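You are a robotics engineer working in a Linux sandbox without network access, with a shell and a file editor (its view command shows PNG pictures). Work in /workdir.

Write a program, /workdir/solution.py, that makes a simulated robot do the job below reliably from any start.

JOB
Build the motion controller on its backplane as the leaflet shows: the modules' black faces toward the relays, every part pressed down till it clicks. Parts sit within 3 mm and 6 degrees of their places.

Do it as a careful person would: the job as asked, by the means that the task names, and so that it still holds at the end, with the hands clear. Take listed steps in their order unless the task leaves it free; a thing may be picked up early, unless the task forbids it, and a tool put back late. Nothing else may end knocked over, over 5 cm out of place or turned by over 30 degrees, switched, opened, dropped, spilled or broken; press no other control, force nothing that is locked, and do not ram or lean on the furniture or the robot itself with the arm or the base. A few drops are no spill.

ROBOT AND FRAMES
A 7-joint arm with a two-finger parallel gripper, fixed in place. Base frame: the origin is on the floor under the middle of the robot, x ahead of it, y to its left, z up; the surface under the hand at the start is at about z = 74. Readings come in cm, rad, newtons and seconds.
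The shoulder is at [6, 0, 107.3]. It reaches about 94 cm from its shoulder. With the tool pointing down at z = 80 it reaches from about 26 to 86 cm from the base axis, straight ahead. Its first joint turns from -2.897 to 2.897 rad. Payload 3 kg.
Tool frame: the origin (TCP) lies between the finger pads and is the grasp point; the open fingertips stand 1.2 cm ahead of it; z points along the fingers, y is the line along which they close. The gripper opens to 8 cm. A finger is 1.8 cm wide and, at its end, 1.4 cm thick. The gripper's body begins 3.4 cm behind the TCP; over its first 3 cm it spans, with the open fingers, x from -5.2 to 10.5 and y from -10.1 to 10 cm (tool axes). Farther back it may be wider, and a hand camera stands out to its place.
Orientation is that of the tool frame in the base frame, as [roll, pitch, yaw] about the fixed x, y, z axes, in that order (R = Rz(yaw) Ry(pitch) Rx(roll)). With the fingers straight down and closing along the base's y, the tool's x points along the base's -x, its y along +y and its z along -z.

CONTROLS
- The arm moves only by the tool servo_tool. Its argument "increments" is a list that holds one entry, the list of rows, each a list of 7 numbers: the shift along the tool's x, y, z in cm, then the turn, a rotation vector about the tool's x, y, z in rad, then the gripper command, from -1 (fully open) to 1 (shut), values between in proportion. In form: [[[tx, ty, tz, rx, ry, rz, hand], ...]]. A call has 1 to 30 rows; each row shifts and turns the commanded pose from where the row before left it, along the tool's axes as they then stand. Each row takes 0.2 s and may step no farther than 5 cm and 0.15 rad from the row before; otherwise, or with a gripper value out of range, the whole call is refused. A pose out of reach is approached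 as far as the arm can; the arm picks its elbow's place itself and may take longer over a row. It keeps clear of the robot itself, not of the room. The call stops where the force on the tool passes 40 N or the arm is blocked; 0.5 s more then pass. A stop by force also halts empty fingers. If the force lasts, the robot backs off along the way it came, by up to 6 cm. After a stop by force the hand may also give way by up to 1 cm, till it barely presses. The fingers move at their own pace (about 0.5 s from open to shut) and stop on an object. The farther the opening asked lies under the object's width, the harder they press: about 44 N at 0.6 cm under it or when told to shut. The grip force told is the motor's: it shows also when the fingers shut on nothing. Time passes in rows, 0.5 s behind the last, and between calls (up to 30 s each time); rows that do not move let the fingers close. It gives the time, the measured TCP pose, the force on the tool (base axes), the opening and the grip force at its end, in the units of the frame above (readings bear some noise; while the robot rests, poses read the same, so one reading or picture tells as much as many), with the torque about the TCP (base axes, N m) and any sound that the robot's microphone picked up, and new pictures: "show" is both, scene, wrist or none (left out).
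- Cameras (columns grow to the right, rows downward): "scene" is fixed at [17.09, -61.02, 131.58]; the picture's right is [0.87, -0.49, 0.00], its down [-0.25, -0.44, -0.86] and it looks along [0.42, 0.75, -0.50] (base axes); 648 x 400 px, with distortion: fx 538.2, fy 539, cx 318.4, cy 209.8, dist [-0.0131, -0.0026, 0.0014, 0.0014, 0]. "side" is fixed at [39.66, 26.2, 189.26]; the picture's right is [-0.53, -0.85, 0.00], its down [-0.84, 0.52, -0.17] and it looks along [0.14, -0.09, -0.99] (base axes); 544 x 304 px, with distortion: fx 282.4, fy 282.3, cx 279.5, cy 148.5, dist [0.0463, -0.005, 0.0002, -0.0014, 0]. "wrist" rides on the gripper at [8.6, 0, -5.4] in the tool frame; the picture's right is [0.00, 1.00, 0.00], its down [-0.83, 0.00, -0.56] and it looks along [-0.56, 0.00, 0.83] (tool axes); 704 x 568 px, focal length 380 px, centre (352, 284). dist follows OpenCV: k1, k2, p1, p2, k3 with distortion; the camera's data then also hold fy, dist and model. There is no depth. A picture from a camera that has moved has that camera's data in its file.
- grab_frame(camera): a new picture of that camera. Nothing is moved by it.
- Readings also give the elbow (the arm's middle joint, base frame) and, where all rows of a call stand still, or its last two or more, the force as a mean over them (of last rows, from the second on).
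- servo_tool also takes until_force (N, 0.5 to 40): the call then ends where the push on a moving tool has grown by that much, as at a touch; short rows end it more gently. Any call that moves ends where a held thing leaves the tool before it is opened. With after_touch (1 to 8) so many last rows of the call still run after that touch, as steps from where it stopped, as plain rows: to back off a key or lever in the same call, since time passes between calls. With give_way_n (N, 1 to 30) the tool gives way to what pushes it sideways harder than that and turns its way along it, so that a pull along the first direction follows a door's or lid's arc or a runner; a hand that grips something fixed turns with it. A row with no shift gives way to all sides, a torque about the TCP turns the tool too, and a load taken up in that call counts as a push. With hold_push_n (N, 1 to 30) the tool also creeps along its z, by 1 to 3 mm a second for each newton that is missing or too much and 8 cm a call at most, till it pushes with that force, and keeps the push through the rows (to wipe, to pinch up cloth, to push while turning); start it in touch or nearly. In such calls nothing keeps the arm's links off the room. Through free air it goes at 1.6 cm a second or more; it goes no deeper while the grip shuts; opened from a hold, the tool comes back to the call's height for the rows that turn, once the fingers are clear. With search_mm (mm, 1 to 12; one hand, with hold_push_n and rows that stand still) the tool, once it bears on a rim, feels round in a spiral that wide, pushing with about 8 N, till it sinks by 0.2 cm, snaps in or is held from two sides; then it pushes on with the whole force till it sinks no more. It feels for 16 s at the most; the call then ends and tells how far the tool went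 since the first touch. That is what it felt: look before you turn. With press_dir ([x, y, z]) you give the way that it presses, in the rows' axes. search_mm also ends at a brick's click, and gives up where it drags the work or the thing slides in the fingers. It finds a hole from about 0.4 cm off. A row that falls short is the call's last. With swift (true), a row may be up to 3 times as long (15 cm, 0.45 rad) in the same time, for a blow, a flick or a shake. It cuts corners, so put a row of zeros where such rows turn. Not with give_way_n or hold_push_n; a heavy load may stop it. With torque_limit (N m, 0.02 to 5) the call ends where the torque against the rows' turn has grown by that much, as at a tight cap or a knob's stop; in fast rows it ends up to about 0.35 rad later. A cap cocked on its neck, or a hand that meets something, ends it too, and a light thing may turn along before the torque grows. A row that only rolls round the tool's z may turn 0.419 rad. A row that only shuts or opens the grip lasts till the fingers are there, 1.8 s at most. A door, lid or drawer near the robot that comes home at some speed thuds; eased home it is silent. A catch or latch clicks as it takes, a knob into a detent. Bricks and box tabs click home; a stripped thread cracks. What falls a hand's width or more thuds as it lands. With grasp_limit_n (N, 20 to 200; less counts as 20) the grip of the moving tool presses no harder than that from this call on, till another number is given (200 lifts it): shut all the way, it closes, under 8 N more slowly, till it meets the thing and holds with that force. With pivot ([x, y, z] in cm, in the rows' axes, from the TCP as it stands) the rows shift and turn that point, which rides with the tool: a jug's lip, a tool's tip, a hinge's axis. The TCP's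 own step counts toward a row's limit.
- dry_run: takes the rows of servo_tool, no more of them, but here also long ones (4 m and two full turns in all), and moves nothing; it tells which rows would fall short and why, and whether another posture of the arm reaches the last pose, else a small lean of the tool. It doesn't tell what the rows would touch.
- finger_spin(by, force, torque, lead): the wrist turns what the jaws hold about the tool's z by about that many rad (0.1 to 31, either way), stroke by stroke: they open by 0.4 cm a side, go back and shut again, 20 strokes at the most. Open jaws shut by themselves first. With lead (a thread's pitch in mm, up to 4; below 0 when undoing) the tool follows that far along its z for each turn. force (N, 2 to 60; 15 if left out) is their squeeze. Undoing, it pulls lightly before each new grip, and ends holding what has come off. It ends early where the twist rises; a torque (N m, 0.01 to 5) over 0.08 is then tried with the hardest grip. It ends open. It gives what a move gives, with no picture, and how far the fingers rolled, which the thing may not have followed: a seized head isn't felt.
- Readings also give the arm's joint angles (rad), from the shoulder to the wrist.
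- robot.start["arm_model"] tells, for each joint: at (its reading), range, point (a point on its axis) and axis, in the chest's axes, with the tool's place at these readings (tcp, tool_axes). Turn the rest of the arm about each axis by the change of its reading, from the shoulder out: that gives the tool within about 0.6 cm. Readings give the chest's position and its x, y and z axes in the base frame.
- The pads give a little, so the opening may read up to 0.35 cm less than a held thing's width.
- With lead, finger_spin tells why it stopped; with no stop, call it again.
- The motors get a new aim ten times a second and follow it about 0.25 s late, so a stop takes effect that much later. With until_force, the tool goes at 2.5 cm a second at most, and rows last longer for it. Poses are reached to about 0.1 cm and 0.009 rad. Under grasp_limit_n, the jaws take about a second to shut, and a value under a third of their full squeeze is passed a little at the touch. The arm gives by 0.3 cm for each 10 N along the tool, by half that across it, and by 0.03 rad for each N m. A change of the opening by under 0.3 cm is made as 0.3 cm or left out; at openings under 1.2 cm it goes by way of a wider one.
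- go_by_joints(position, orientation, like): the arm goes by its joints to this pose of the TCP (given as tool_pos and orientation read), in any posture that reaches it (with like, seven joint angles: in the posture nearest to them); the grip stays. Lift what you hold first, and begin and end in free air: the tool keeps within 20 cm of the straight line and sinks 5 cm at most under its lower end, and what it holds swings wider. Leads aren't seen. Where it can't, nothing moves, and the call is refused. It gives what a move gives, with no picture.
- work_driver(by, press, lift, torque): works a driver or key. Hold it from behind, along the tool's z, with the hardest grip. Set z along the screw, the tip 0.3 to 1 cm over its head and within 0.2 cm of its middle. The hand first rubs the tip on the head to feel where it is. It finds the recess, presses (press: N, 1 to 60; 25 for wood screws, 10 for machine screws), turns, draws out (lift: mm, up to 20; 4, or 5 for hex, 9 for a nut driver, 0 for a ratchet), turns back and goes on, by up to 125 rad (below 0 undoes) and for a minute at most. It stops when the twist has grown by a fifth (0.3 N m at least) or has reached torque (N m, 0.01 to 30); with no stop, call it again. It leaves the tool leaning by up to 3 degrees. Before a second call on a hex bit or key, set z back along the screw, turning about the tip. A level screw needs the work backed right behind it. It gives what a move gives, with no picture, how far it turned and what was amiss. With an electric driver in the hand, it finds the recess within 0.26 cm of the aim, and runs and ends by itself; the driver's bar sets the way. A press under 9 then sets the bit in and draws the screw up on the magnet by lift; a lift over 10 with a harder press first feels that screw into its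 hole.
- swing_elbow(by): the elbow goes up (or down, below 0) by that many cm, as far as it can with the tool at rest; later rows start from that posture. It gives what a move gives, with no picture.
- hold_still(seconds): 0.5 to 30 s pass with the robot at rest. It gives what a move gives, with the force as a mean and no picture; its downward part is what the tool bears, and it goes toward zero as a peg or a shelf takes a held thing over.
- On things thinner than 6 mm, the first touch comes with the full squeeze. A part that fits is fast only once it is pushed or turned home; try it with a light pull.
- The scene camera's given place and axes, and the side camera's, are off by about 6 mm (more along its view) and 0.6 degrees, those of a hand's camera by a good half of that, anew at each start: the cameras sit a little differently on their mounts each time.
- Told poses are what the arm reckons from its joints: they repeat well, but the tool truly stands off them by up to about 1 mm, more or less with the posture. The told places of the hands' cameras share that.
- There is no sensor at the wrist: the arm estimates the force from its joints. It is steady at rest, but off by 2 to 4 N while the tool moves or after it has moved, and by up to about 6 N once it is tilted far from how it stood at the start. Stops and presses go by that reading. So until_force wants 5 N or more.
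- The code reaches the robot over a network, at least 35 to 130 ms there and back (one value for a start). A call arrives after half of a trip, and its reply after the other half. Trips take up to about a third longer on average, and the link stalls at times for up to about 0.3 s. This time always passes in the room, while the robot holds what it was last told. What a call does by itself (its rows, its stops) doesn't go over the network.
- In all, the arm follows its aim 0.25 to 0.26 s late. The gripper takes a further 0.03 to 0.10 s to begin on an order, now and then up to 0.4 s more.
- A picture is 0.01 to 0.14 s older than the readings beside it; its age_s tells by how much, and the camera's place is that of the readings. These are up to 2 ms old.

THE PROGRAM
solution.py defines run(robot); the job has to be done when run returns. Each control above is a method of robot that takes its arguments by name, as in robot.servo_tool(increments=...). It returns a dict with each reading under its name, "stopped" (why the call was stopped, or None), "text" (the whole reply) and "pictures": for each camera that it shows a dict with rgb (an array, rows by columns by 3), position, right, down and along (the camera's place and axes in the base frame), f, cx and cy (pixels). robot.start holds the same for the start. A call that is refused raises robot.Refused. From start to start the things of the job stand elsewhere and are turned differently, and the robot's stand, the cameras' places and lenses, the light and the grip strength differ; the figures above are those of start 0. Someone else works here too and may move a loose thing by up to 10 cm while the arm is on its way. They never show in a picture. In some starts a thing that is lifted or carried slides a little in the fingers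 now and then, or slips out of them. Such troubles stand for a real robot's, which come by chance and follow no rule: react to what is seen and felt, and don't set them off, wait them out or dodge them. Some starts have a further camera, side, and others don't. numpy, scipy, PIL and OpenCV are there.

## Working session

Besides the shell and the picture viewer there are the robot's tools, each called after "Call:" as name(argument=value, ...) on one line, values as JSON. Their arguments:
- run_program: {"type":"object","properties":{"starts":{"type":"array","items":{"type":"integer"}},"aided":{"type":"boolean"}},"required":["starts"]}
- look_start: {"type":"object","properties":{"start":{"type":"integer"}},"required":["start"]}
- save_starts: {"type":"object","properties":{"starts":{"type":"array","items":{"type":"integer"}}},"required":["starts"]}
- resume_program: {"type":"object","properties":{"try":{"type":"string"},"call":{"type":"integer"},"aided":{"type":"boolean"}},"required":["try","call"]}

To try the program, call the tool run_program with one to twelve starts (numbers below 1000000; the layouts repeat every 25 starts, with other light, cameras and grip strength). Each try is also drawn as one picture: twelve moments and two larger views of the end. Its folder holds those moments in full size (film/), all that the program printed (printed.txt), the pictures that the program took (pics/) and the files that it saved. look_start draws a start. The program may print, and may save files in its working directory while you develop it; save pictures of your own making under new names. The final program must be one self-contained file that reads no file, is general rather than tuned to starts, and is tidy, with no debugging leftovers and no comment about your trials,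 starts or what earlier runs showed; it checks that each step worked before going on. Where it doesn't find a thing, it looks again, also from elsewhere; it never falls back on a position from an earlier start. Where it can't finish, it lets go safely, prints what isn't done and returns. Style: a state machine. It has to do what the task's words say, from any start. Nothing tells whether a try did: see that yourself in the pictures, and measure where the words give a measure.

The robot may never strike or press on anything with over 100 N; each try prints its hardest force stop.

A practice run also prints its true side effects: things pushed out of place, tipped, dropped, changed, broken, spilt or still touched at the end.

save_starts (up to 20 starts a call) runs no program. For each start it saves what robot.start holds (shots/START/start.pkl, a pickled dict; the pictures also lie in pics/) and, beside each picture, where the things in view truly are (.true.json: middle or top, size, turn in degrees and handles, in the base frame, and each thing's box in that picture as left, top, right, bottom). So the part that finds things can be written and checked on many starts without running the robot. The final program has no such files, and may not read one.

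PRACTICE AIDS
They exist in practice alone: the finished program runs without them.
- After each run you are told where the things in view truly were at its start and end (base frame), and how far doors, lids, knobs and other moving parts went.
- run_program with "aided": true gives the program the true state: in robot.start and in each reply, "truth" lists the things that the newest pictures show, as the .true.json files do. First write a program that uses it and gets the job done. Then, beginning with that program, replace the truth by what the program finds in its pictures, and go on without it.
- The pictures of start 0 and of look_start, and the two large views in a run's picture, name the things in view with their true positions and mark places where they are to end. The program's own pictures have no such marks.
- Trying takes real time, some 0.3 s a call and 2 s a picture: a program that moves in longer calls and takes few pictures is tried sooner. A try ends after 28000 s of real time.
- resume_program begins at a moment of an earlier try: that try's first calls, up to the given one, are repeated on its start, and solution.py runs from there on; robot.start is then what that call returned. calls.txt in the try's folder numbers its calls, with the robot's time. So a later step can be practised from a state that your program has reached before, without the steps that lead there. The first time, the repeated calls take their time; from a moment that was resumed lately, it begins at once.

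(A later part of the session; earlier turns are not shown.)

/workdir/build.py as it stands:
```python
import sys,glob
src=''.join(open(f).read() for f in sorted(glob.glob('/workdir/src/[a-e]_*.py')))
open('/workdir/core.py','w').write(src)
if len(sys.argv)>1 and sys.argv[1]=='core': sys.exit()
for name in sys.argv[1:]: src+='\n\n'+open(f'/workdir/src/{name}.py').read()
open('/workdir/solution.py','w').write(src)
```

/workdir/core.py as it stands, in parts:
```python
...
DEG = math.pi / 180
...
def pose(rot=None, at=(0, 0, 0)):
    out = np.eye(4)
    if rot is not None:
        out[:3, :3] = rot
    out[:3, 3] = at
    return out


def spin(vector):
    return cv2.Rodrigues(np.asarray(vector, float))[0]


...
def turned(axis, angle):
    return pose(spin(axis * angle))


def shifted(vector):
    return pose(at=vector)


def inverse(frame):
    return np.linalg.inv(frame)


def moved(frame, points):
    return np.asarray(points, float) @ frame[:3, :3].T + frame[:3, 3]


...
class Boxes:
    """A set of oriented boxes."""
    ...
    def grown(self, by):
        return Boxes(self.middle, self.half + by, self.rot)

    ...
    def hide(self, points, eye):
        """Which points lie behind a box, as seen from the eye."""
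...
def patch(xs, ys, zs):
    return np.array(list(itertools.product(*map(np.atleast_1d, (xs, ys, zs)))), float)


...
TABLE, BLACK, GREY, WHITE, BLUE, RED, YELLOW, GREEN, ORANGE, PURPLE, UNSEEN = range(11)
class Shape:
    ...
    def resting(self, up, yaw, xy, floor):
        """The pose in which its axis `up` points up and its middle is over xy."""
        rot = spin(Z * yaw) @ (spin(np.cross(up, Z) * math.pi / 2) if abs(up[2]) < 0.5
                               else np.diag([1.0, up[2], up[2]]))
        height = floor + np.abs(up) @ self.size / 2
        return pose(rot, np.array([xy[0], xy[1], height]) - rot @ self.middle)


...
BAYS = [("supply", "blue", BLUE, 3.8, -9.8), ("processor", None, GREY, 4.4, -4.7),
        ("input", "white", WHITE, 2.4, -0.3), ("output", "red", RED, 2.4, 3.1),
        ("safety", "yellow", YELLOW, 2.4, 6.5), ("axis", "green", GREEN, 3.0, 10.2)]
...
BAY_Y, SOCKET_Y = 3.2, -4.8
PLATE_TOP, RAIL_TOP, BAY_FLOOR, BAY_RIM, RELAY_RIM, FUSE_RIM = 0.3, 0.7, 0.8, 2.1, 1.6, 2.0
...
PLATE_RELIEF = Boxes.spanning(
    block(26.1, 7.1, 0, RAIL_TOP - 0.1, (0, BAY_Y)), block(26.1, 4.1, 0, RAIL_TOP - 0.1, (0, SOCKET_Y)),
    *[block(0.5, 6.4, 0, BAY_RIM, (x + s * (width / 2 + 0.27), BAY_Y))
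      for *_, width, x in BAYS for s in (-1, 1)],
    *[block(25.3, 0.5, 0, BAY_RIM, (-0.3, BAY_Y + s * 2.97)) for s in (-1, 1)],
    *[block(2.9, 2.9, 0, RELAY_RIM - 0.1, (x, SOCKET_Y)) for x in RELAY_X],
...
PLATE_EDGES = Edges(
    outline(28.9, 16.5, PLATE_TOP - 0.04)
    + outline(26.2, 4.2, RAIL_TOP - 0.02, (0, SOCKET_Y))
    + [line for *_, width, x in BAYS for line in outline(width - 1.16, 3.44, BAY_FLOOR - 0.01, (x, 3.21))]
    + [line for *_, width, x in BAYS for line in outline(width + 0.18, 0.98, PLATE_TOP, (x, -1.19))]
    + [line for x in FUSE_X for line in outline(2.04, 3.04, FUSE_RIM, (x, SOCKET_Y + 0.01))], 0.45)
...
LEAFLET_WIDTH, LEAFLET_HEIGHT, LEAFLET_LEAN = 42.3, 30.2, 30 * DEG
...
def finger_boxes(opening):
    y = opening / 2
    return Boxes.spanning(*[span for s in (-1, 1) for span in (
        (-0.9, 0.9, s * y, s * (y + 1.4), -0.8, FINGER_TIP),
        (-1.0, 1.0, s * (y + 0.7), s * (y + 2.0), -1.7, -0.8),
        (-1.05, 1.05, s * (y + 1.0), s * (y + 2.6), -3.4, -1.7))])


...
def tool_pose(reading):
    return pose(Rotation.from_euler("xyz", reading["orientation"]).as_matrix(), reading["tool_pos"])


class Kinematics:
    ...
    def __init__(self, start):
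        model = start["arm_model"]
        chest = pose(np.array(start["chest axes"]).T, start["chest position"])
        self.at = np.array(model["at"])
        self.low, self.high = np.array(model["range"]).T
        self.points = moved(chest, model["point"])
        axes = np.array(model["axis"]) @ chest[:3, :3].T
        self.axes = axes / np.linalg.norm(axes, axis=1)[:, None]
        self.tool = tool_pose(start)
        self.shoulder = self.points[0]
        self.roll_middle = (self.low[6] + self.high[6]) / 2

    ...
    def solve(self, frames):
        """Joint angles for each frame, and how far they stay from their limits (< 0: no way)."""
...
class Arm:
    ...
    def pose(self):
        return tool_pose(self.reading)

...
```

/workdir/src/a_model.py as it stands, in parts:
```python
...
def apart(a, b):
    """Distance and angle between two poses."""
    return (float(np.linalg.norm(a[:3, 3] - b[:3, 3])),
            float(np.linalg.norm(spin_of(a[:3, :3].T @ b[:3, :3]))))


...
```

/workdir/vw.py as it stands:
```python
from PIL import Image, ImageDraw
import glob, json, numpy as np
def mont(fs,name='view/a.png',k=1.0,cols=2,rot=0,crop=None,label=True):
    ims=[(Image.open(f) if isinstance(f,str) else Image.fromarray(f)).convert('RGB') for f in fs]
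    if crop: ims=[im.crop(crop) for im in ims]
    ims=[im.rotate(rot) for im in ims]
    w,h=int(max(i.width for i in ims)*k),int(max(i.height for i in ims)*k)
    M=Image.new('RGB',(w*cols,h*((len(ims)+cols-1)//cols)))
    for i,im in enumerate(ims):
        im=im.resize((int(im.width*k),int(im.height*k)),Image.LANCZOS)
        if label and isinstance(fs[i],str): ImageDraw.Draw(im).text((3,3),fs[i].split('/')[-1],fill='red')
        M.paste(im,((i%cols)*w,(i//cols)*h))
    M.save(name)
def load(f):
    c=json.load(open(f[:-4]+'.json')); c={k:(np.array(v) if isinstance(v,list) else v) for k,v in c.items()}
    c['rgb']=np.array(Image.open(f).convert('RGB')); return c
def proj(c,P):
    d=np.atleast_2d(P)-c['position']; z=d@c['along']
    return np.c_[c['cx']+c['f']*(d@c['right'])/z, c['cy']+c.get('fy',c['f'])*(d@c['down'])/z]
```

```bash
cd /workdir; sed -n 1,14p runs/006_start0/printed.txt | cut -c1-700; python3 - <<'E'
import pickle,numpy as np
from vw import *
B=pickle.load(open('runs/006_start0/views.pkl','rb'))
print([l['tag'] for l in B])
D={l['tag']:l['pic']['rgb'] for l in B}
mont([D[k] for k in ['axis lying','axis above','axis hover','axis done','term lying','term above']],cols=3,k=.65)
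E
```

```text
axis flat 6.7 [49.64, -4.1, 76.04] F [-1.6, 0.7, 0.6] w 5.37 43.9 q [ 0.   0.4 -0.1  2.6  0.2  0.2 -1.5]  {}
put 13.7 [46.98, -33.94, 76.09] F [-2.3, -0.7, 2.2] w 7.79 0.1 q [-0.3  0.6 -0.4  2.2  0.5  0.4 -0.4]  {}
at 19.9 [47.3, -34.18, 75.67] F [-2.2, 0.7, 0.5] w 7.79 0.1 q [-0.3  1.  -0.4  1.4  0.3  1.6 -0.2]  {}
tilted grip 21.4 [47.23, -34.15, 75.68] F [-0.5, 1.2, 0.7] w 5.37 43.5 q [-0.3  1.  -0.4  1.4  0.3  1.6 -0.2]  {}
down, want 79.33 30.1 [46.97, -34.03, 79.57] F [-5.2, 0.4, 0.0] w 5.37 44.1 q [-0.9  0.6 -0.   2.1  0.9  0.9 -2.5] stopped in row 6: the force on the tool changed by as much as was aske {}
regrip 41.1 [46.93, -34.17, 79.81] F [-1.9, 1.2, 4.0] w 5.37 44.2 q [-0.5  0.5 -0.1  2.3  0.1  0.4 -1.8]  {}
touch, rim 81.74 floor 80.44 51.0 [63.59, 6.62, 81.89] F [-2.3, 0.8, 0.6] w 5.37 43.8 q [-0.1  0.5  0.2  2.1 -0.2  0.5 -1.4] stopped in row 9: the force on the tool changed by as much as was aske {}
search 54.1 [63.68, 6.47, 80.6] F [0.4, 0.7, 2.8] w 5.37 43.5 q [-0.1  0.5  0.2  2.1 -0.2  0.5 -1.3] stopped in row 5: it sank and bears again, or is held from two sides;  {'the tool went since the first touch': [0.03, -0.12, -1.22], 'heard': 'snap'}
0]]
heard: snap
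stopped in row 5: it sank and bears again, or is held from two sides; the commanded pose is now the measured one
push 56.7 [63.69, 6.47, 80.6] F [-10.7, -0.5, 28.9] w 5.37 43.7 q [-0.1  0.5  0.2  2.1 -0.2  0.5 -1.3]  {}
let go 58.6 [63.68, 6.47, 80.59] F [-0.4, 0.6, 1.7] w 6.38 0.1 q [-0.1  0.5  0.2  2.1 -0.2  0.5 -1.3]  {}
term flat 67.3 [46.88, 7.08, 75.46] F [-2.5, -0.8, -0.7] w 3.3 43.9 q [ 0.2  0.4  0.   2.6 -0.1  0.1  0.1]  {}
['axis lying', 'axis gripped', 'axis upright', 'axis stood', 'axis above', 'axis held', 'axis hover', 'axis done', 'term lying', 'term gripped', 'term upright', 'term stood', 'term above', 'term held', 'term hover', 'term done', 'relay lying', 'relay gripped', 'relay upright', 'relay stood', 'relay above', 'relay held', 'relay hover', 'relay done', 'fuse lying', 'fuse gripped', 'fuse upright', 'fuse stood', 'fuse above', 'fuse held', 'fuse hover', 'fuse done']
```

View /workdir/view/a.png

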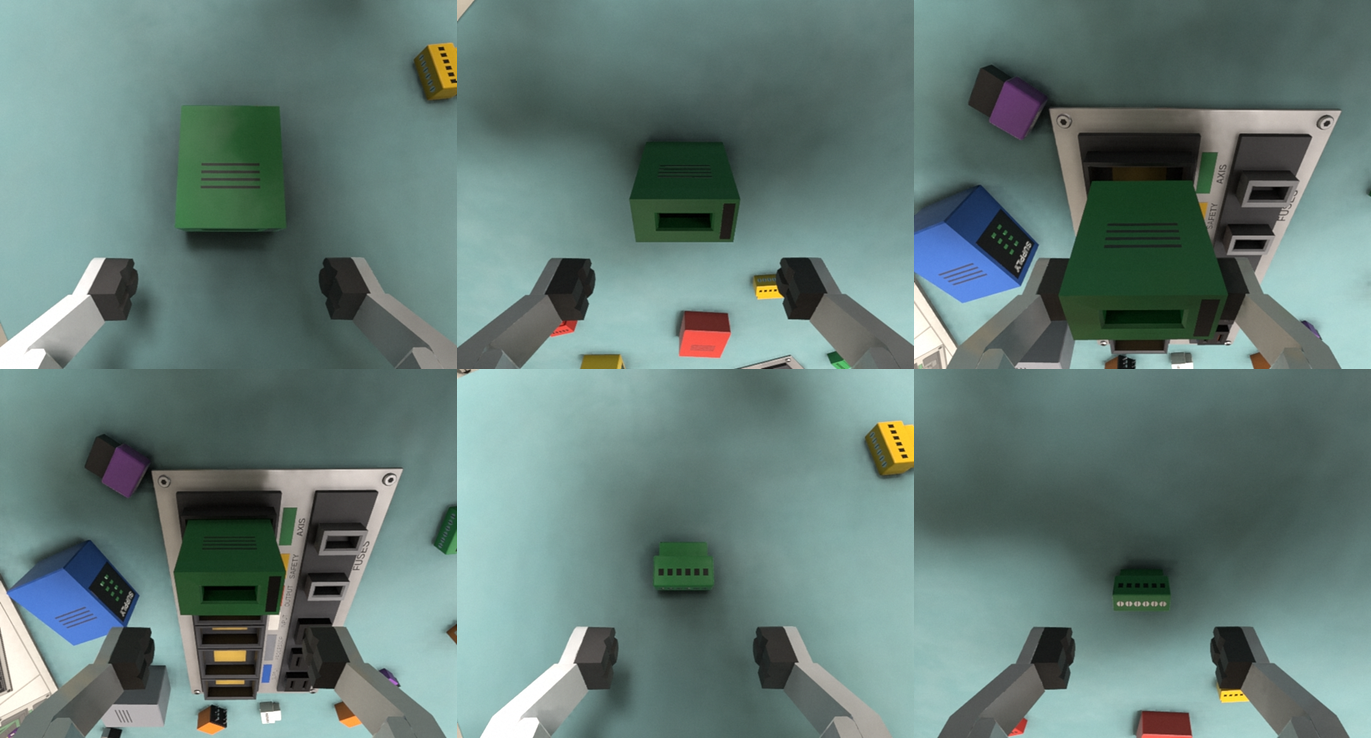

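```bash
cd /workdir; cat > src/c_vision.py <<'E'


# ---------------------------------------------------------------------------- seeing

HUES = {BLUE: 130, PURPLE: 52, RED: -7, ORANGE: -57, YELLOW: -81, GREEN: -145}


def tints(rgb):
    """Red and blue against green, and brightness, all as logarithms."""
    logs = np.log(cv2.GaussianBlur(rgb.astype(np.float32), (0, 0), 0.8) + 6)
    return logs[..., 0] - logs[..., 1], logs[..., 2] - logs[..., 1], logs.max(2)


def table_tint(rgb):
    """The tints of the table's blue-green top, or None if the picture shows too little of it."""
    red, blue, light = tints(rgb)
    top = (red < -0.12) & (red > -0.7) & (np.abs(blue) < 0.2)
    return [float(np.median(c[top])) for c in (red, blue, light)] if top.mean() > 0.03 else None


def colour_labels(rgb, tint):
    red, blue, light = tints(rgb)
    red, blue = red - tint[0], blue - tint[1]
    table = (red < 0.12) & (red > -0.2) & (np.abs(blue) < 0.11)
    small = [cv2.GaussianBlur(cv2.resize(c.astype(np.float32), None, fx=0.125, fy=0.125,
                                         interpolation=cv2.INTER_AREA), (0, 0), 3)
             for c in (table * light, table)]
    light = light - cv2.resize((small[0] + 1e-3 * tint[2]) / (small[1] + 1e-3), rgb.shape[1::-1])
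    red = red - 0.25
    hue, strength = np.arctan2(blue, red), np.hypot(red, blue)
    nearest = np.argmax([np.cos(hue - angle * DEG) for angle in HUES.values()], axis=0)
    labels = np.array(list(HUES), np.uint8)[nearest]
    pale = strength < 0.27
    labels[pale] = np.where(light > 0.22, WHITE, GREY)[pale]
    labels[pale & (light < -0.65)] = BLACK
    labels[table & (light > -0.9)] = TABLE
    return labels


def told_camera(picture):
    axes = np.array([picture["right"], picture["down"], picture["along"]]).T
    return pose(Rotation.from_matrix(axes).as_matrix(), picture["position"])


class View:
    """A picture, with the pose of its camera and what is in the way of it."""

    def __init__(self, picture, frame, tint=None, tool=None, fingers=Boxes()):
        self.frame, self.tool, self.fingers = frame, tool, fingers
        self.focal = np.array([picture["f"], picture.get("fy", picture["f"])])
        self.centre = np.array([picture["cx"], picture["cy"]]) - 0.5
        rgb = np.asarray(picture["rgb"])
        if "dist" in picture:
            lens = np.array([[self.focal[0], 0, self.centre[0]], [0, self.focal[1], self.centre[1]],
                             [0, 0, 1]])
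            rgb = cv2.undistort(rgb, lens, np.array(picture["dist"], float))
        self.rgb, self.size = rgb, np.array(rgb.shape[1::-1])
        self.tint = tint or table_tint(rgb) or [-0.25, 0.0, 4.8]
        self.tones = cv2.GaussianBlur(np.sqrt(rgb.astype(np.float32) / 255), (0, 0), 0.7)
        self.labels = colour_labels(rgb, self.tint)
        self.labels[self.cover(fingers)] = UNSEEN

    @property
    def eye(self):
        return self.frame[:3, 3]

    def pixels(self, local):
        """Where points, given in the camera's frame, show."""
        depth = local[..., 2:]
        return np.where(depth > 0.5, local[..., :2] / np.maximum(depth, 0.5) * self.focal + self.centre, -1e4)

    def project(self, points):
        return self.pixels((points - self.eye) @ self.frame[:3, :3])

    def rays(self, pixels):
        flat = (pixels - self.centre) / self.focal
        return np.column_stack([flat, np.ones(len(flat))]) @ self.frame[:3, :3].T

    def inside(self, pixels, border=0):
        return ((pixels >= border) & (pixels <= self.size - 1 - border)).all(-1)

    def labels_at(self, pixels):
        u, v = np.moveaxis(np.clip(np.rint(pixels), 0, self.size - 1).astype(int), -1, 0)
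        return np.where(self.inside(pixels), self.labels[v, u], UNSEEN)

    def tones_at(self, pixels):
        return cv2.remap(self.tones, pixels.astype(np.float32), None, cv2.INTER_CUBIC)

    def cover(self, boxes):
        """The pixels that the boxes cover."""
        mask = np.zeros(self.size[::-1], np.uint8)
        for corners in (boxes.corners() - self.eye) @ self.frame[:3, :3]:
            ahead, behind = corners[corners[:, 2] > 1], corners[corners[:, 2] <= 1]
            cuts = [a + (b - a) * (a[2] - 1) / (a[2] - b[2]) for a in ahead for b in behind]
            if len(ahead):
                points = np.rint(self.pixels(np.array([*ahead, *cuts]))).astype(np.int32)
                cv2.fillConvexPoly(mask, cv2.convexHull(points), 1)
        return mask > 0

    def nearest_edges(self, points, ways, reach):
        """For edge points in the camera's frame: the picture's edge across each, if there is one."""
        at = self.pixels(points)
        along = self.pixels(points + 0.05 * ways) - at
        along /= np.linalg.norm(along, axis=1, keepdims=True) + 1e-9
        normals = along[:, ::-1] * [-1, 1]
        steps = np.arange(-reach - 1, reach + 1.01, 0.5)
        line = at[:, None] + normals[:, None] * steps[:, None]
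        profile = sum(self.tones_at(line + side * along[:, None]) for side in (-1.5, 0, 1.5)) / 3
        slope, steps = np.linalg.norm(profile[:, 2:] - profile[:, :-2], axis=2), steps[1:-1]
        peaks = (slope[:, 1:-1] >= slope[:, :-2]) & (slope[:, 1:-1] >= slope[:, 2:]) & (slope[:, 1:-1] > 0.01)
        merit = peaks * np.minimum(slope[:, 1:-1], 0.06) * np.exp(-(steps[1:-1] / reach) ** 2)
        best = merit.argmax(1) + 1
        a, b, c = (slope[np.arange(len(best)), best + i] for i in (-1, 0, 1))
        offsets = steps[best] + 0.25 * (a - c) / np.minimum(a - 2 * b + c, -1e-6)
        return at + normals * offsets[:, None], normals, peaks.any(1)


def nudged(change):
    return pose(spin(change[3:]), change[:3])


def fit_edges(edges, solid, views, poses_of, spread, reaches, around=Boxes()):
    """Adjusts numbers till a thing's edges lie on the edges in the pictures.

    poses_of(numbers) gives the thing's pose in each view's camera frame, and spread says how
    far each number may be off.  Returns the numbers and the share of the edges that was found.
    """
    numbers, spread = np.zeros(len(spread)), np.array(spread, float)
    share = 0.0
    for reach in reaches:
        sights, expected, found = [], 0, 0
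        for index, (view, local) in enumerate(zip(views, poses_of(numbers))):
            points = moved(local, edges.points)
            shown = (view.inside(view.pixels(points), 6) & ~solid.hide(edges.points, inverse(local)[:3, 3])
                     & ~(around + view.fingers).hide(moved(view.frame, points), view.eye))
            if shown.any():
                goals, normals, ok = view.nearest_edges(points[shown], edges.ways[shown] @ local[:3, :3].T, reach)
                sights.append((index, edges.points[shown][ok], goals[ok], normals[ok]))
                expected += shown.sum()
                found += ok.sum()
        if found < 12:
            return numbers, 0.0

        def misses(trial):
            poses = poses_of(trial)
            return np.concatenate([((views[i].pixels(moved(poses[i], points)) - goals) * normals).sum(1)
                                   for i, points, goals, normals in sights])

        miss = misses(numbers)
        slope = np.array([(misses(numbers + step) - miss) / 1e-4 for step in 1e-4 * np.eye(len(spread))])
        for width in (reach / 2, reach / 3, reach / 4):
            weighted = slope / (1 + (miss / width) ** 2)
            step = -np.linalg.solve(weighted @ slope.T + np.diag(spread ** -2), weighted @ miss + numbers / spread ** 2)
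            numbers, miss = numbers + step, miss + step @ slope
        share = float((np.abs(miss) < 1.2).sum() / expected)
    return numbers, share


def fit_pose(edges, solid, views, frame, about, spread, reaches, around=Boxes()):
    """Fits a pose by shifts along, and turns about, the axes of the frame `about`."""
    cameras = [inverse(view.frame) @ about for view in views]
    rest = inverse(about) @ frame
    change, share = fit_edges(edges, solid, views, lambda c: [camera @ nudged(c) @ rest for camera in cameras],
                              np.maximum(spread, 1e-6), reaches, around)
    return about @ nudged(change) @ rest, share


# ---------------------------------------------------------------------------- finding the fixtures

def plate_pattern(x, y):
    """What the backplane and the table round it look like from above, as weights per label."""
    plate = (np.abs(x) < 14.2) & (np.abs(y) < 8.0)
    rim = ~plate & (np.abs(x) < 17.5) & (np.abs(y) < 11.3)
    rails = (np.abs(x) < 13) & ((np.abs(y - BAY_Y) < 3.5) | (np.abs(y - SOCKET_Y) < 2.0))
    contacts = np.any([(np.abs(x - at) < width / 2 - 0.5) & (np.abs(y - BAY_Y) < 1.8)
                       for *_, width, at in BAYS], axis=0)
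    return {(TABLE,): 1.5 * rim - plate, (BLACK,): 1.0 * (rails & ~contacts) - rim,
            (GREY, WHITE): 0.7 * plate - 0.5 * rails - 0.5 * rim,
            (YELLOW, ORANGE): 4.0 * contacts - 0.5 * (plate & ~contacts)}


def plate_guesses(views, floor, middle, span, cell):
    """Poses near `middle` at which the views match the backplane's pattern, the best first."""
    steps = np.arange(-span - 21, span + 21, cell)
    ground = np.stack([*np.meshgrid(middle[0] + steps, middle[1] + steps, indexing="ij"),
                       np.full((len(steps),) * 2, floor + RAIL_TOP)], -1)
    seen = np.array([view.labels_at(view.project(ground)) for view in views])
    shown = np.maximum((seen != UNSEEN).sum(0), 1)
    near = np.arange(-round(20 / cell), round(20 / cell) + 1) * cell
    x, y = np.meshgrid(near, near, indexing="ij")
    maps = {kinds: (np.isin(seen, kinds).sum(0) / shown).astype(np.float32) for kinds in plate_pattern(x, y)}
    guesses = []
    for yaw in np.arange(0, 360, 5) * DEG:
        pattern = plate_pattern(x * math.cos(yaw) + y * math.sin(yaw), y * math.cos(yaw) - x * math.sin(yaw))
        match = sum(cv2.matchTemplate(maps[kinds], weights.astype(np.float32), cv2.TM_CCORR)
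                    for kinds, weights in pattern.items())
        i, j = np.array(np.unravel_index(match.argmax(), match.shape)) + len(near) // 2
        guesses.append((match.max() * cell ** 2, pose(spin(Z * yaw), [*ground[i, j, :2], floor])))
    return sorted(guesses, key=lambda guess: -guess[0])


def fit_plate(view, guess):
    return fit_pose(PLATE_EDGES, PLATE_RELIEF, [view], guess, guess, [2, 2, 1, 0, 0, 0.1],
                    [12, 9, 6, 6, 4, 3, 2])


def calibrate(views, plate, mount):
    """Fits the backplane's pose and the camera's place on the hand to several views at once."""
    def poses_of(change):
        return [inverse(view.tool @ mount @ nudged(change[6:])) @ plate @ nudged(change[:6]) for view in views]

    change, share = fit_edges(PLATE_EDGES, PLATE_RELIEF, views, poses_of,
                              [1, 1, 1, 1e-6, 1e-6, 0.05] + [0.3] * 3 + [0.01] * 3, [10, 8, 6, 4, 3, 2, 2])
    return plate @ nudged(change[:6]), mount @ nudged(change[6:]), share


def find_leaflet(views, plate):
    """The pose of the leaflet behind the backplane: paper above its foot, table before it."""
    across, up = np.linspace(-20.5, 20.5, 15), spin(X * -LEAFLET_LEAN) @ Z
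    paper = np.array([x * X + h * up for x in across for h in (0.6, 2.0, 5.0)])
    table = np.vstack([patch(across, [-0.7, -2.0], 0), patch([-24, -22.2, 22.2, 24], [0.5, 1.5, 2.5], 0)])
    best, merit = np.array([0.0, 22.0, 0.0]), 0.0
    for scale, count in ((1.5, 9), (0.5, 4)):
        steps = np.arange(-count, count + 1) * scale
        trials = best + patch(steps, steps, steps * 1.5 * DEG)
        frames = plate @ np.array([pose(spin(Z * yaw), [x, y, 0]) for x, y, yaw in trials])
        scores, counts = 0.0, 1.0
        for points, sign in ((paper, -1), (table, 1)):
            points = points @ frames[:, :3, :3].transpose(0, 2, 1) + frames[:, None, :3, 3]
            for view in views:
                labels = view.labels_at(view.project(points))
                scores += sign * (2 * (labels == TABLE).sum(1) - (labels != UNSEEN).sum(1))
                counts += (labels != UNSEEN).sum(1)
        scores = scores / (counts + 30)
        best, merit = trials[scores.argmax()], scores.max()
    return plate @ pose(spin(Z * best[2]), [*best[:2], 0]), merit


# ---------------------------------------------------------------------------- finding the parts

def label_gains():
    """How much a pixel of the second label speaks for a surface of the first."""
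    gains = np.zeros((UNSEEN + 1,) * 2, np.float32)
    colours = np.arange(BLACK, UNSEEN)
    gains[np.ix_(colours, colours)] = -0.1
    gains[colours, TABLE] = -1.0
    gains[colours, BLACK] = 0.6
    gains[colours, GREY] = 0.15
    gains[colours, colours] = 1.0
    for surface, pixel, gain in ((WHITE, GREY, 0.9), (GREY, WHITE, 0.8), (GREY, BLACK, 0.7), (BLACK, GREY, 0.4),
                                 (YELLOW, ORANGE, 0.6), (ORANGE, YELLOW, 0.4), (ORANGE, RED, 0.5),
                                 (RED, ORANGE, 0.4)):
        gains[surface, pixel] = gain
    gains[TABLE, TABLE] = gains[UNSEEN] = 0.0
    return gains


GAINS = label_gains()
HALF_TURNS = [np.eye(4)] + [turned(axis, math.pi) for axis in (X, Y, Z)]


def own_labels(shape):
    """The labels by which a shape is first noticed."""
    return {WHITE: (WHITE, GREY), GREY: (WHITE, GREY), BLACK: (BLACK,)}.get(shape.colour, (shape.colour,))


def surfaces(shape, frames, eye, rays):
    """The colour that each ray meets, with the shape in each of the frames: [frame, ray]."""
    rot = frames[:, :3, :3].astype(np.float32)
    start = (eye - frames[:, :3, 3]).astype(np.float32)[:, None] @ rot
    pace = 1 / (rays.astype(np.float32) @ rot + 1e-9)
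    colours = np.full(pace.shape[:2], TABLE)
    depth = np.full(pace.shape[:2], np.inf)
    for middle, half, colour in zip(shape.boxes.middle, shape.boxes.half, shape.colours):
        if colour != UNSEEN:
            mid, wide = (middle.astype(np.float32) - start) * pace, half.astype(np.float32) * np.abs(pace)
            a, b = mid - wide, mid + wide
            enter = np.maximum(np.maximum(a[..., 0], a[..., 1]), a[..., 2])
            met = (np.minimum(np.minimum(b[..., 0], b[..., 1]), b[..., 2]) > enter) & (enter < depth)
            colours[met], depth[met] = colour, enter[met]
    return colours


class Window:
    """The pixels of a view round a place, against which poses of a shape are compared."""

    def __init__(self, view, shape, middle, masked):
        self.view, self.shape = view, shape
        radius = 0.62 * np.linalg.norm(shape.size) + 0.3
        around = view.project(middle + radius * np.vstack([view.frame[:3, :2].T, -view.frame[:3, :2].T]))
        pixels = patch(*np.linspace(around.min(0), around.max(0), 36).T, 0)[:, :2]
        self.rays, self.labels = view.rays(pixels), view.labels_at(pixels)
        u, v = np.clip(np.rint(pixels), 0, view.size - 1).astype(int).T
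        self.labels[masked[v, u]] = UNSEEN
        self.own = np.isin(self.labels, own_labels(shape))

    def compare(self, frames):
        """For each frame: how well it agrees (1 at best), and how much of the shape is in sight."""
        colours = surfaces(self.shape, frames, self.view.eye, self.rays)
        met, seen = colours != TABLE, self.labels != UNSEEN
        area = (met & seen).sum(1)
        gain = GAINS[colours, self.labels].sum(1)
        return gain / (area + 0.6 * (~met & self.own).sum(1) + 8), area / np.maximum(met.sum(1), 1)


def slid(frame, middle, changes):
    """Copies of a pose, shifted along the table and turned about its middle by (x, y, yaw)."""
    out = np.tile(np.eye(4), (len(changes), 1, 1))
    out[:, :3, :3] = Rotation.from_rotvec(changes[:, 2:] * Z).as_matrix()
    centre = moved(frame, middle)
    out[:, :3, 3] = centre + changes * [1, 1, 0] - out[:, :3, :3] @ centre
    return out @ frame


def climb(window, frame, steps):
    """Slides a pose over the table till it agrees best with the window."""
    stencil = patch(*[(0, -1, 1)] * 3)
    agreement = sight = 0.0
    for step in steps:
        for _ in range(4):
            frames = slid(frame, window.shape.middle, stencil * [step, step, 1.6 * step / max(window.shape.size)])
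            agreements, sights = window.compare(frames)
            best = agreements.argmax()
            frame, agreement, sight = frames[best], agreements[best], sights[best]
            if best == 0:
                break
    return frame, agreement, sight


def mark_contrast(view, shape, frame, around):
    """How clearly the shape's dark marks show where this pose would put them."""
    total = 0.0
    for dark, plain, normal in shape.marks:
        way = view.eye - moved(frame, dark.mean(0))
        facing = way @ frame[:3, :3] @ normal / np.linalg.norm(way)
        points = moved(frame, np.vstack([dark, plain]))
        pixels = view.project(points)
        shown = view.inside(pixels) & ~(around + view.fingers).hide(points, view.eye)
        if facing > 0.15 and shown.mean() > 0.6:
            light = np.where(shown, np.log(view.tones_at(pixels[None])[0].max(1) + 0.03), np.nan)
            if shown[:len(dark)].any() and shown[len(dark):].any():
                contrast = np.nanmean(light[len(dark):]) - np.nanmean(light[:len(dark)])
                total += np.clip(contrast, -0.15, 0.15) * min(facing, 0.5) * 30 / np.linalg.norm(way)
    return total


def half_turns(shape, frame):
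    """The four poses in which a shape's hull fills the same room."""
    return np.array([frame @ shifted(shape.middle) @ turn @ shifted(-shape.middle) for turn in HALF_TURNS])


def match_resting(view, shape, pixel, floor, masked):
    """The resting pose that best explains the pixels round a blob's middle."""
    ray = view.rays(pixel[None])[0]
    boxy = len(shape.boxes) == 1
    results = []
    for up in (X, Y, Z) if boxy else (X, Y, Z, -Z):
        height = floor + np.abs(up) @ shape.size / 2
        middle = view.eye + ray * (height - view.eye[2]) / ray[2]
        frames = np.array([shape.resting(up, yaw, middle, floor)
                           for yaw in np.arange(0, 180 if boxy or up[2] else 360, 15) * DEG])
        frames[:, :2, 3] -= (frames[:, :3, :3] @ (shape.body_middle - shape.middle))[:, :2] / 2
        window = Window(view, shape, middle, masked)
        scores = window.compare(frames)[0]
        if scores.max() > 0.25:
            opposite = (scores.argmax() + len(frames) // 2) % len(frames)
            results += [climb(window, frames[i], (0.3, 0.12)) for i in {scores.argmax(), opposite}]
    return results


def blobs(view, labels, masked, least):
    """The middles and areas of the patches that have one of the labels."""
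    mask = (np.isin(view.labels, labels) & ~masked).astype(np.uint8)
    mask = cv2.morphologyEx(cv2.morphologyEx(mask, cv2.MORPH_OPEN, np.ones((3, 3))), cv2.MORPH_CLOSE, np.ones((3, 3)))
    _, _, stats, middles = cv2.connectedComponentsWithStats(mask)
    return [(middle, area) for middle, area in zip(middles[1:], stats[1:, 4]) if area >= least]
E
python3 build.py core; cat > t_lab.py <<'E'
from core import *
from vw import mont
import pickle,sys
PAL=np.array([(0,90,90),(0,0,0),(130,130,130),(255,255,255),(0,0,255),(255,0,0),(255,255,0),(0,200,0),(255,140,0),(180,0,255),(255,180,200)],np.uint8)
C0=Rotation.from_matrix(np.array([[0,1,0],[-.8269,0,-.5624],[-.5624,0,.8269]]).T).as_matrix()
M0=pose(spin([-.0046,-.0022,-.0088])@C0,[8.683,-.126,-5.374])
def mk(l,mount=M0,tint=None):
    T=tool_pose(dict(orientation=l['o'],tool_pos=l['p']))
    return View(l['pic'],T@mount,tint,T,finger_boxes(l.get('w',8)).grown(.25).at(T))
if __name__=='__main__':
    D={l['tag']:l for l in pickle.load(open('runs/006_start0/views.pkl','rb'))}
    S=pickle.load(open('shots/0/start.pkl','rb')); tint=table_tint(S['pictures']['wrist']['rgb']); print(tint)
    V=[mk(D[k],tint=tint) for k in ['axis lying','axis above','axis hover','axis done','term lying','term above']]
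    mont([PAL[v.labels] for v in V],cols=3,k=.65)
E
python3 t_lab.py
```

```text
[-0.22050142288208008, -0.020412445068359375, 5.158295154571533]
```

View /workdir/view/a.png

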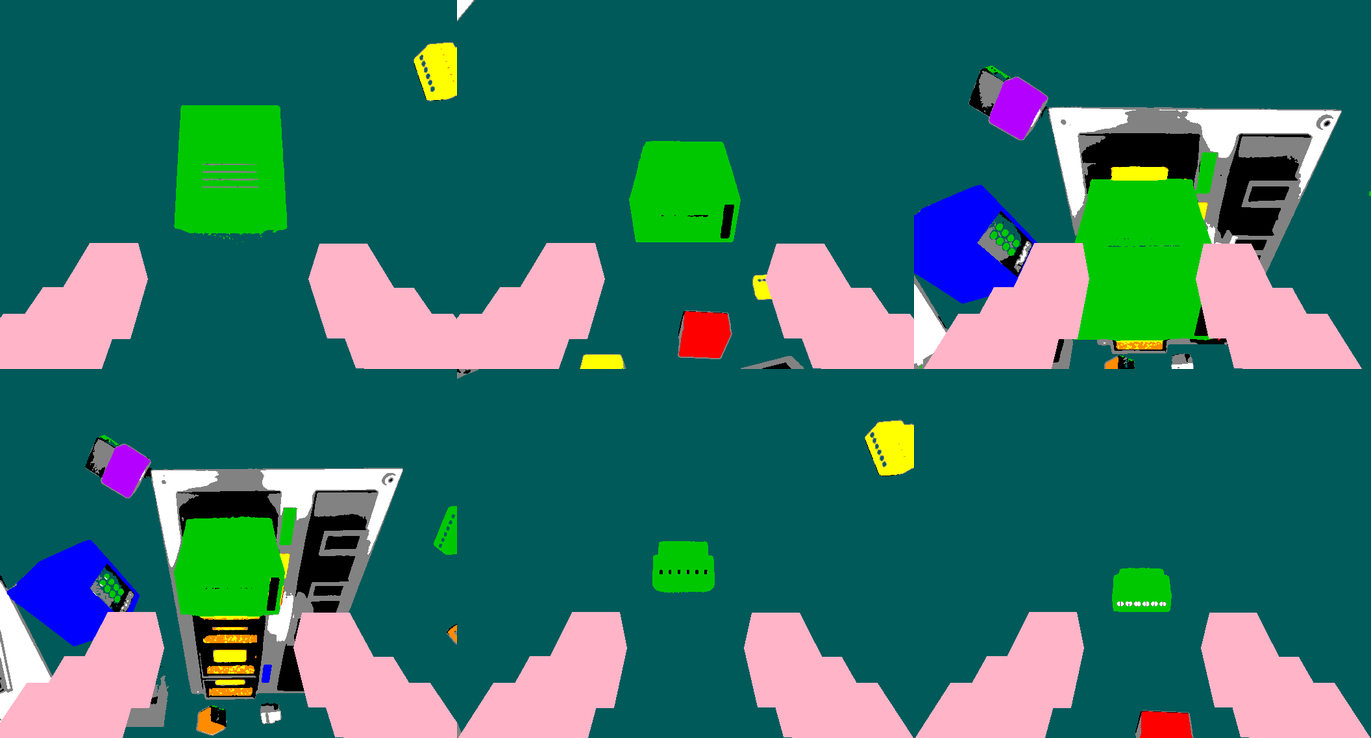

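```bash
cd /workdir; cat > t_plate.py <<'E'
from t_lab import *
import time
out={}
ims=[]
for s in range(25):
    S=pickle.load(open(f'shots/{s}/start.pkl','rb')); T=tool_pose(S)
    V={k:View(p,told_camera(p),None,T,finger_boxes(8).grown(.25).at(T) if k=='wrist' else Boxes()) for k,p in S['pictures'].items()}
    t=time.time()
    res=[]
    for vs in (list(V.values()),[V['scene'],V['wrist']],[V['scene']]):
        g=plate_guesses(vs,74,np.array([20,0]),80,1.0)
        b=g[0][1]; far=[x for x in g if apart(x[1],b)[0]>6 or apart(x[1],b)[1]>.5]
        res.append('%4.0f (%3.0f) %5.1f %5.1f %4.0f'%(g[0][0],far[0][0],b[0,3],b[1,3],np.degrees(np.arctan2(b[1,0],b[0,0]))))
        if len(vs)==3: G=b
    g=plate_guesses([V['wrist']],74,G[:2,3],5,.4)[0]
    P,sh=fit_plate(V['wrist'],g[1]); out[s]=P if sh>.5 else G
    print(s,' | '.join(res),'| %.0f %.2f'%(g[0],sh),P[:3,3].round(1),'%.1f'%np.degrees(np.arctan2(P[1,0],P[0,0])),'%.1fs'%(time.time()-t))
    ims.append(PAL[V['wrist'].labels][:400])
pickle.dump(out,open('plates.pkl','wb'))
mont(ims[:16],cols=4,k=.55)
E
python3 t_plate.py
```

```text
0  760 (547)  60.0  17.0  -90 |  810 (599)  60.0  17.0  -90 |  755 (590)  60.0  17.0  -90 | 903 0.98 [60.4 16.6 73.8] -90.4 0.5s
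1  777 (596)  55.0 -23.0  -90 |  722 (583)  55.0 -23.0  -90 |  584 (539)  55.0 -22.0  -90 | 893 0.97 [ 55.7 -23.3  73.5] -89.9 0.5s
2  529 (431)  55.0  12.0  -90 |  432 (360)  56.0  13.0  -95 |  463 (456)  53.0  15.0  -95 | 722 1.00 [56.1 12.5 73.7] -90.0 0.6s
3  618 (499)  55.0  22.0  -90 |  713 (543)  56.0  22.0  -90 |  564 (479)  56.0  21.0  -90 | 864 0.99 [55.8 22.1 74.2] -90.0 0.5s
4  740 (566)  55.0  33.0  -90 |  677 (566)  55.0  31.0  -90 |  673 (568)  55.0  31.0  -90 | 439 0.94 [55.1 32.4 74. ] -89.6 0.5s
5  732 (584)  56.0  -7.0  -90 |  768 (612)  56.0  -7.0  -90 |  693 (652)  56.0  -6.0  -90 | 895 0.97 [56.2 -7.4 74.1] -89.5 0.6s
6  667 (545)  28.0  61.0    0 |  582 (518)  28.0  62.0   -5 |  582 (519)  28.0  62.0   -5 | 99 0.36 [29.9 54.5 72.1] 168.4 0.5s
7  649 (511)  60.0 -23.0  -90 |  646 (499)  60.0 -23.0  -90 |  705 (530)  61.0 -21.0  -90 | 861 0.95 [ 60.1 -23.1  73.8] -90.6 0.6s
8  769 (583)  55.0 -23.0  -90 |  709 (553)  55.0 -23.0  -90 |  594 (495)  56.0 -24.0  -90 | 849 0.98 [ 55.4 -22.8  74.1] -89.8 0.5s
9  717 (514)  55.0 -18.0  -90 |  692 (499)  55.0 -18.0  -90 |  640 (525)  55.0 -20.0  -90 | 806 0.99 [ 55.6 -18.2  73.5] -90.2 0.5s
10  609 (502)  56.0 -33.0  -90 |  726 (583)  56.0 -33.0  -90 |  576 (525)  56.0 -34.0  -90 | 894 0.96 [ 55.4 -33.2  74.4] -89.9 0.6s
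11  672 (573)  56.0  12.0  -90 |  679 (572)  56.0  12.0  -90 |  642 (540)  56.0  12.0  -90 | 517 0.99 [55.4 12.3 74.3] -89.8 0.5s
12  651 (520)  60.0  17.0  -90 |  675 (528)  60.0  17.0  -90 |  562 (483)  59.0  15.0  -90 | 887 1.00 [60.6 16.9 73.8] -89.7 0.5s
13  650 (513)  56.0  12.0  -90 |  622 (476)  56.0  12.0  -90 |  553 (461)  56.0  14.0  -90 | 883 0.99 [55.3 11.8 74.4] -90.2 0.5s
14  723 (551)  56.0   2.0  -90 |  677 (546)  56.0   2.0  -90 |  560 (480)  58.0   1.0  -95 | 872 1.00 [55.3  1.9 74.5] -90.1 0.5s
15  738 (581)  56.0 -23.0  -90 |  742 (572)  56.0 -23.0  -90 |  674 (553)  56.0 -23.0  -90 | 838 0.98 [ 56.2 -23.4  74.5] -90.1 0.5s
16  656 (512)  60.0 -18.0  -90 |  723 (548)  60.0 -18.0  -90 |  673 (561)  59.0 -20.0  -90 | 850 0.99 [ 60.  -18.4  74.6] -90.5 0.6s
17  637 (480)  61.0   7.0  -90 |  526 (411)  61.0   7.0  -90 |  548 (446)  62.0   8.0  -90 | 411 0.62 [60.5  3.3 73.9] -91.4 0.5s
18  813 (593)  65.0  22.0  -90 |  786 (593)  65.0  22.0  -90 |  661 (563)  66.0  22.0  -90 | 903 0.99 [65.4 22.1 73.8] -89.9 0.6s
19  622 (477)  59.0  33.0  -45 |  604 (474)  60.0  33.0  -45 |  604 (481)  60.0  33.0  -45 | 415 0.98 [58.  33.5 74.9] -46.5 0.5s
20  592 (467)  60.0  17.0  -90 |  570 (475)  60.0  17.0  -85 |  479 (430)  63.0  19.0  -90 | 912 1.00 [60.6 17.4 73.4] -89.9 0.5s
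21  738 (590)  61.0  16.0  -90 |  761 (604)  60.0  16.0  -90 |  729 (630)  61.0  16.0  -90 | 804 0.96 [60.2 16.2 73.7] -90.1 0.5s
22  578 (509)  45.0  55.0  -40 |  601 (512)  45.0  55.0  -45 |  611 (550)  45.0  55.0  -45 | 473 0.92 [45.6 55.1 73.3] -43.3 0.5s
23  724 (551)  55.0 -28.0  -90 |  699 (527)  55.0 -28.0  -90 |  675 (552)  56.0 -29.0  -90 | 825 0.98 [ 55.3 -27.4  74. ] -90.0 0.5s
24  656 (506)  60.0   7.0  -90 |  670 (512)  60.0   7.0  -90 |  541 (489)  59.0   9.0  -90 | 916 0.96 [60.2  6.5 74.1] -90.1 0.5s
```

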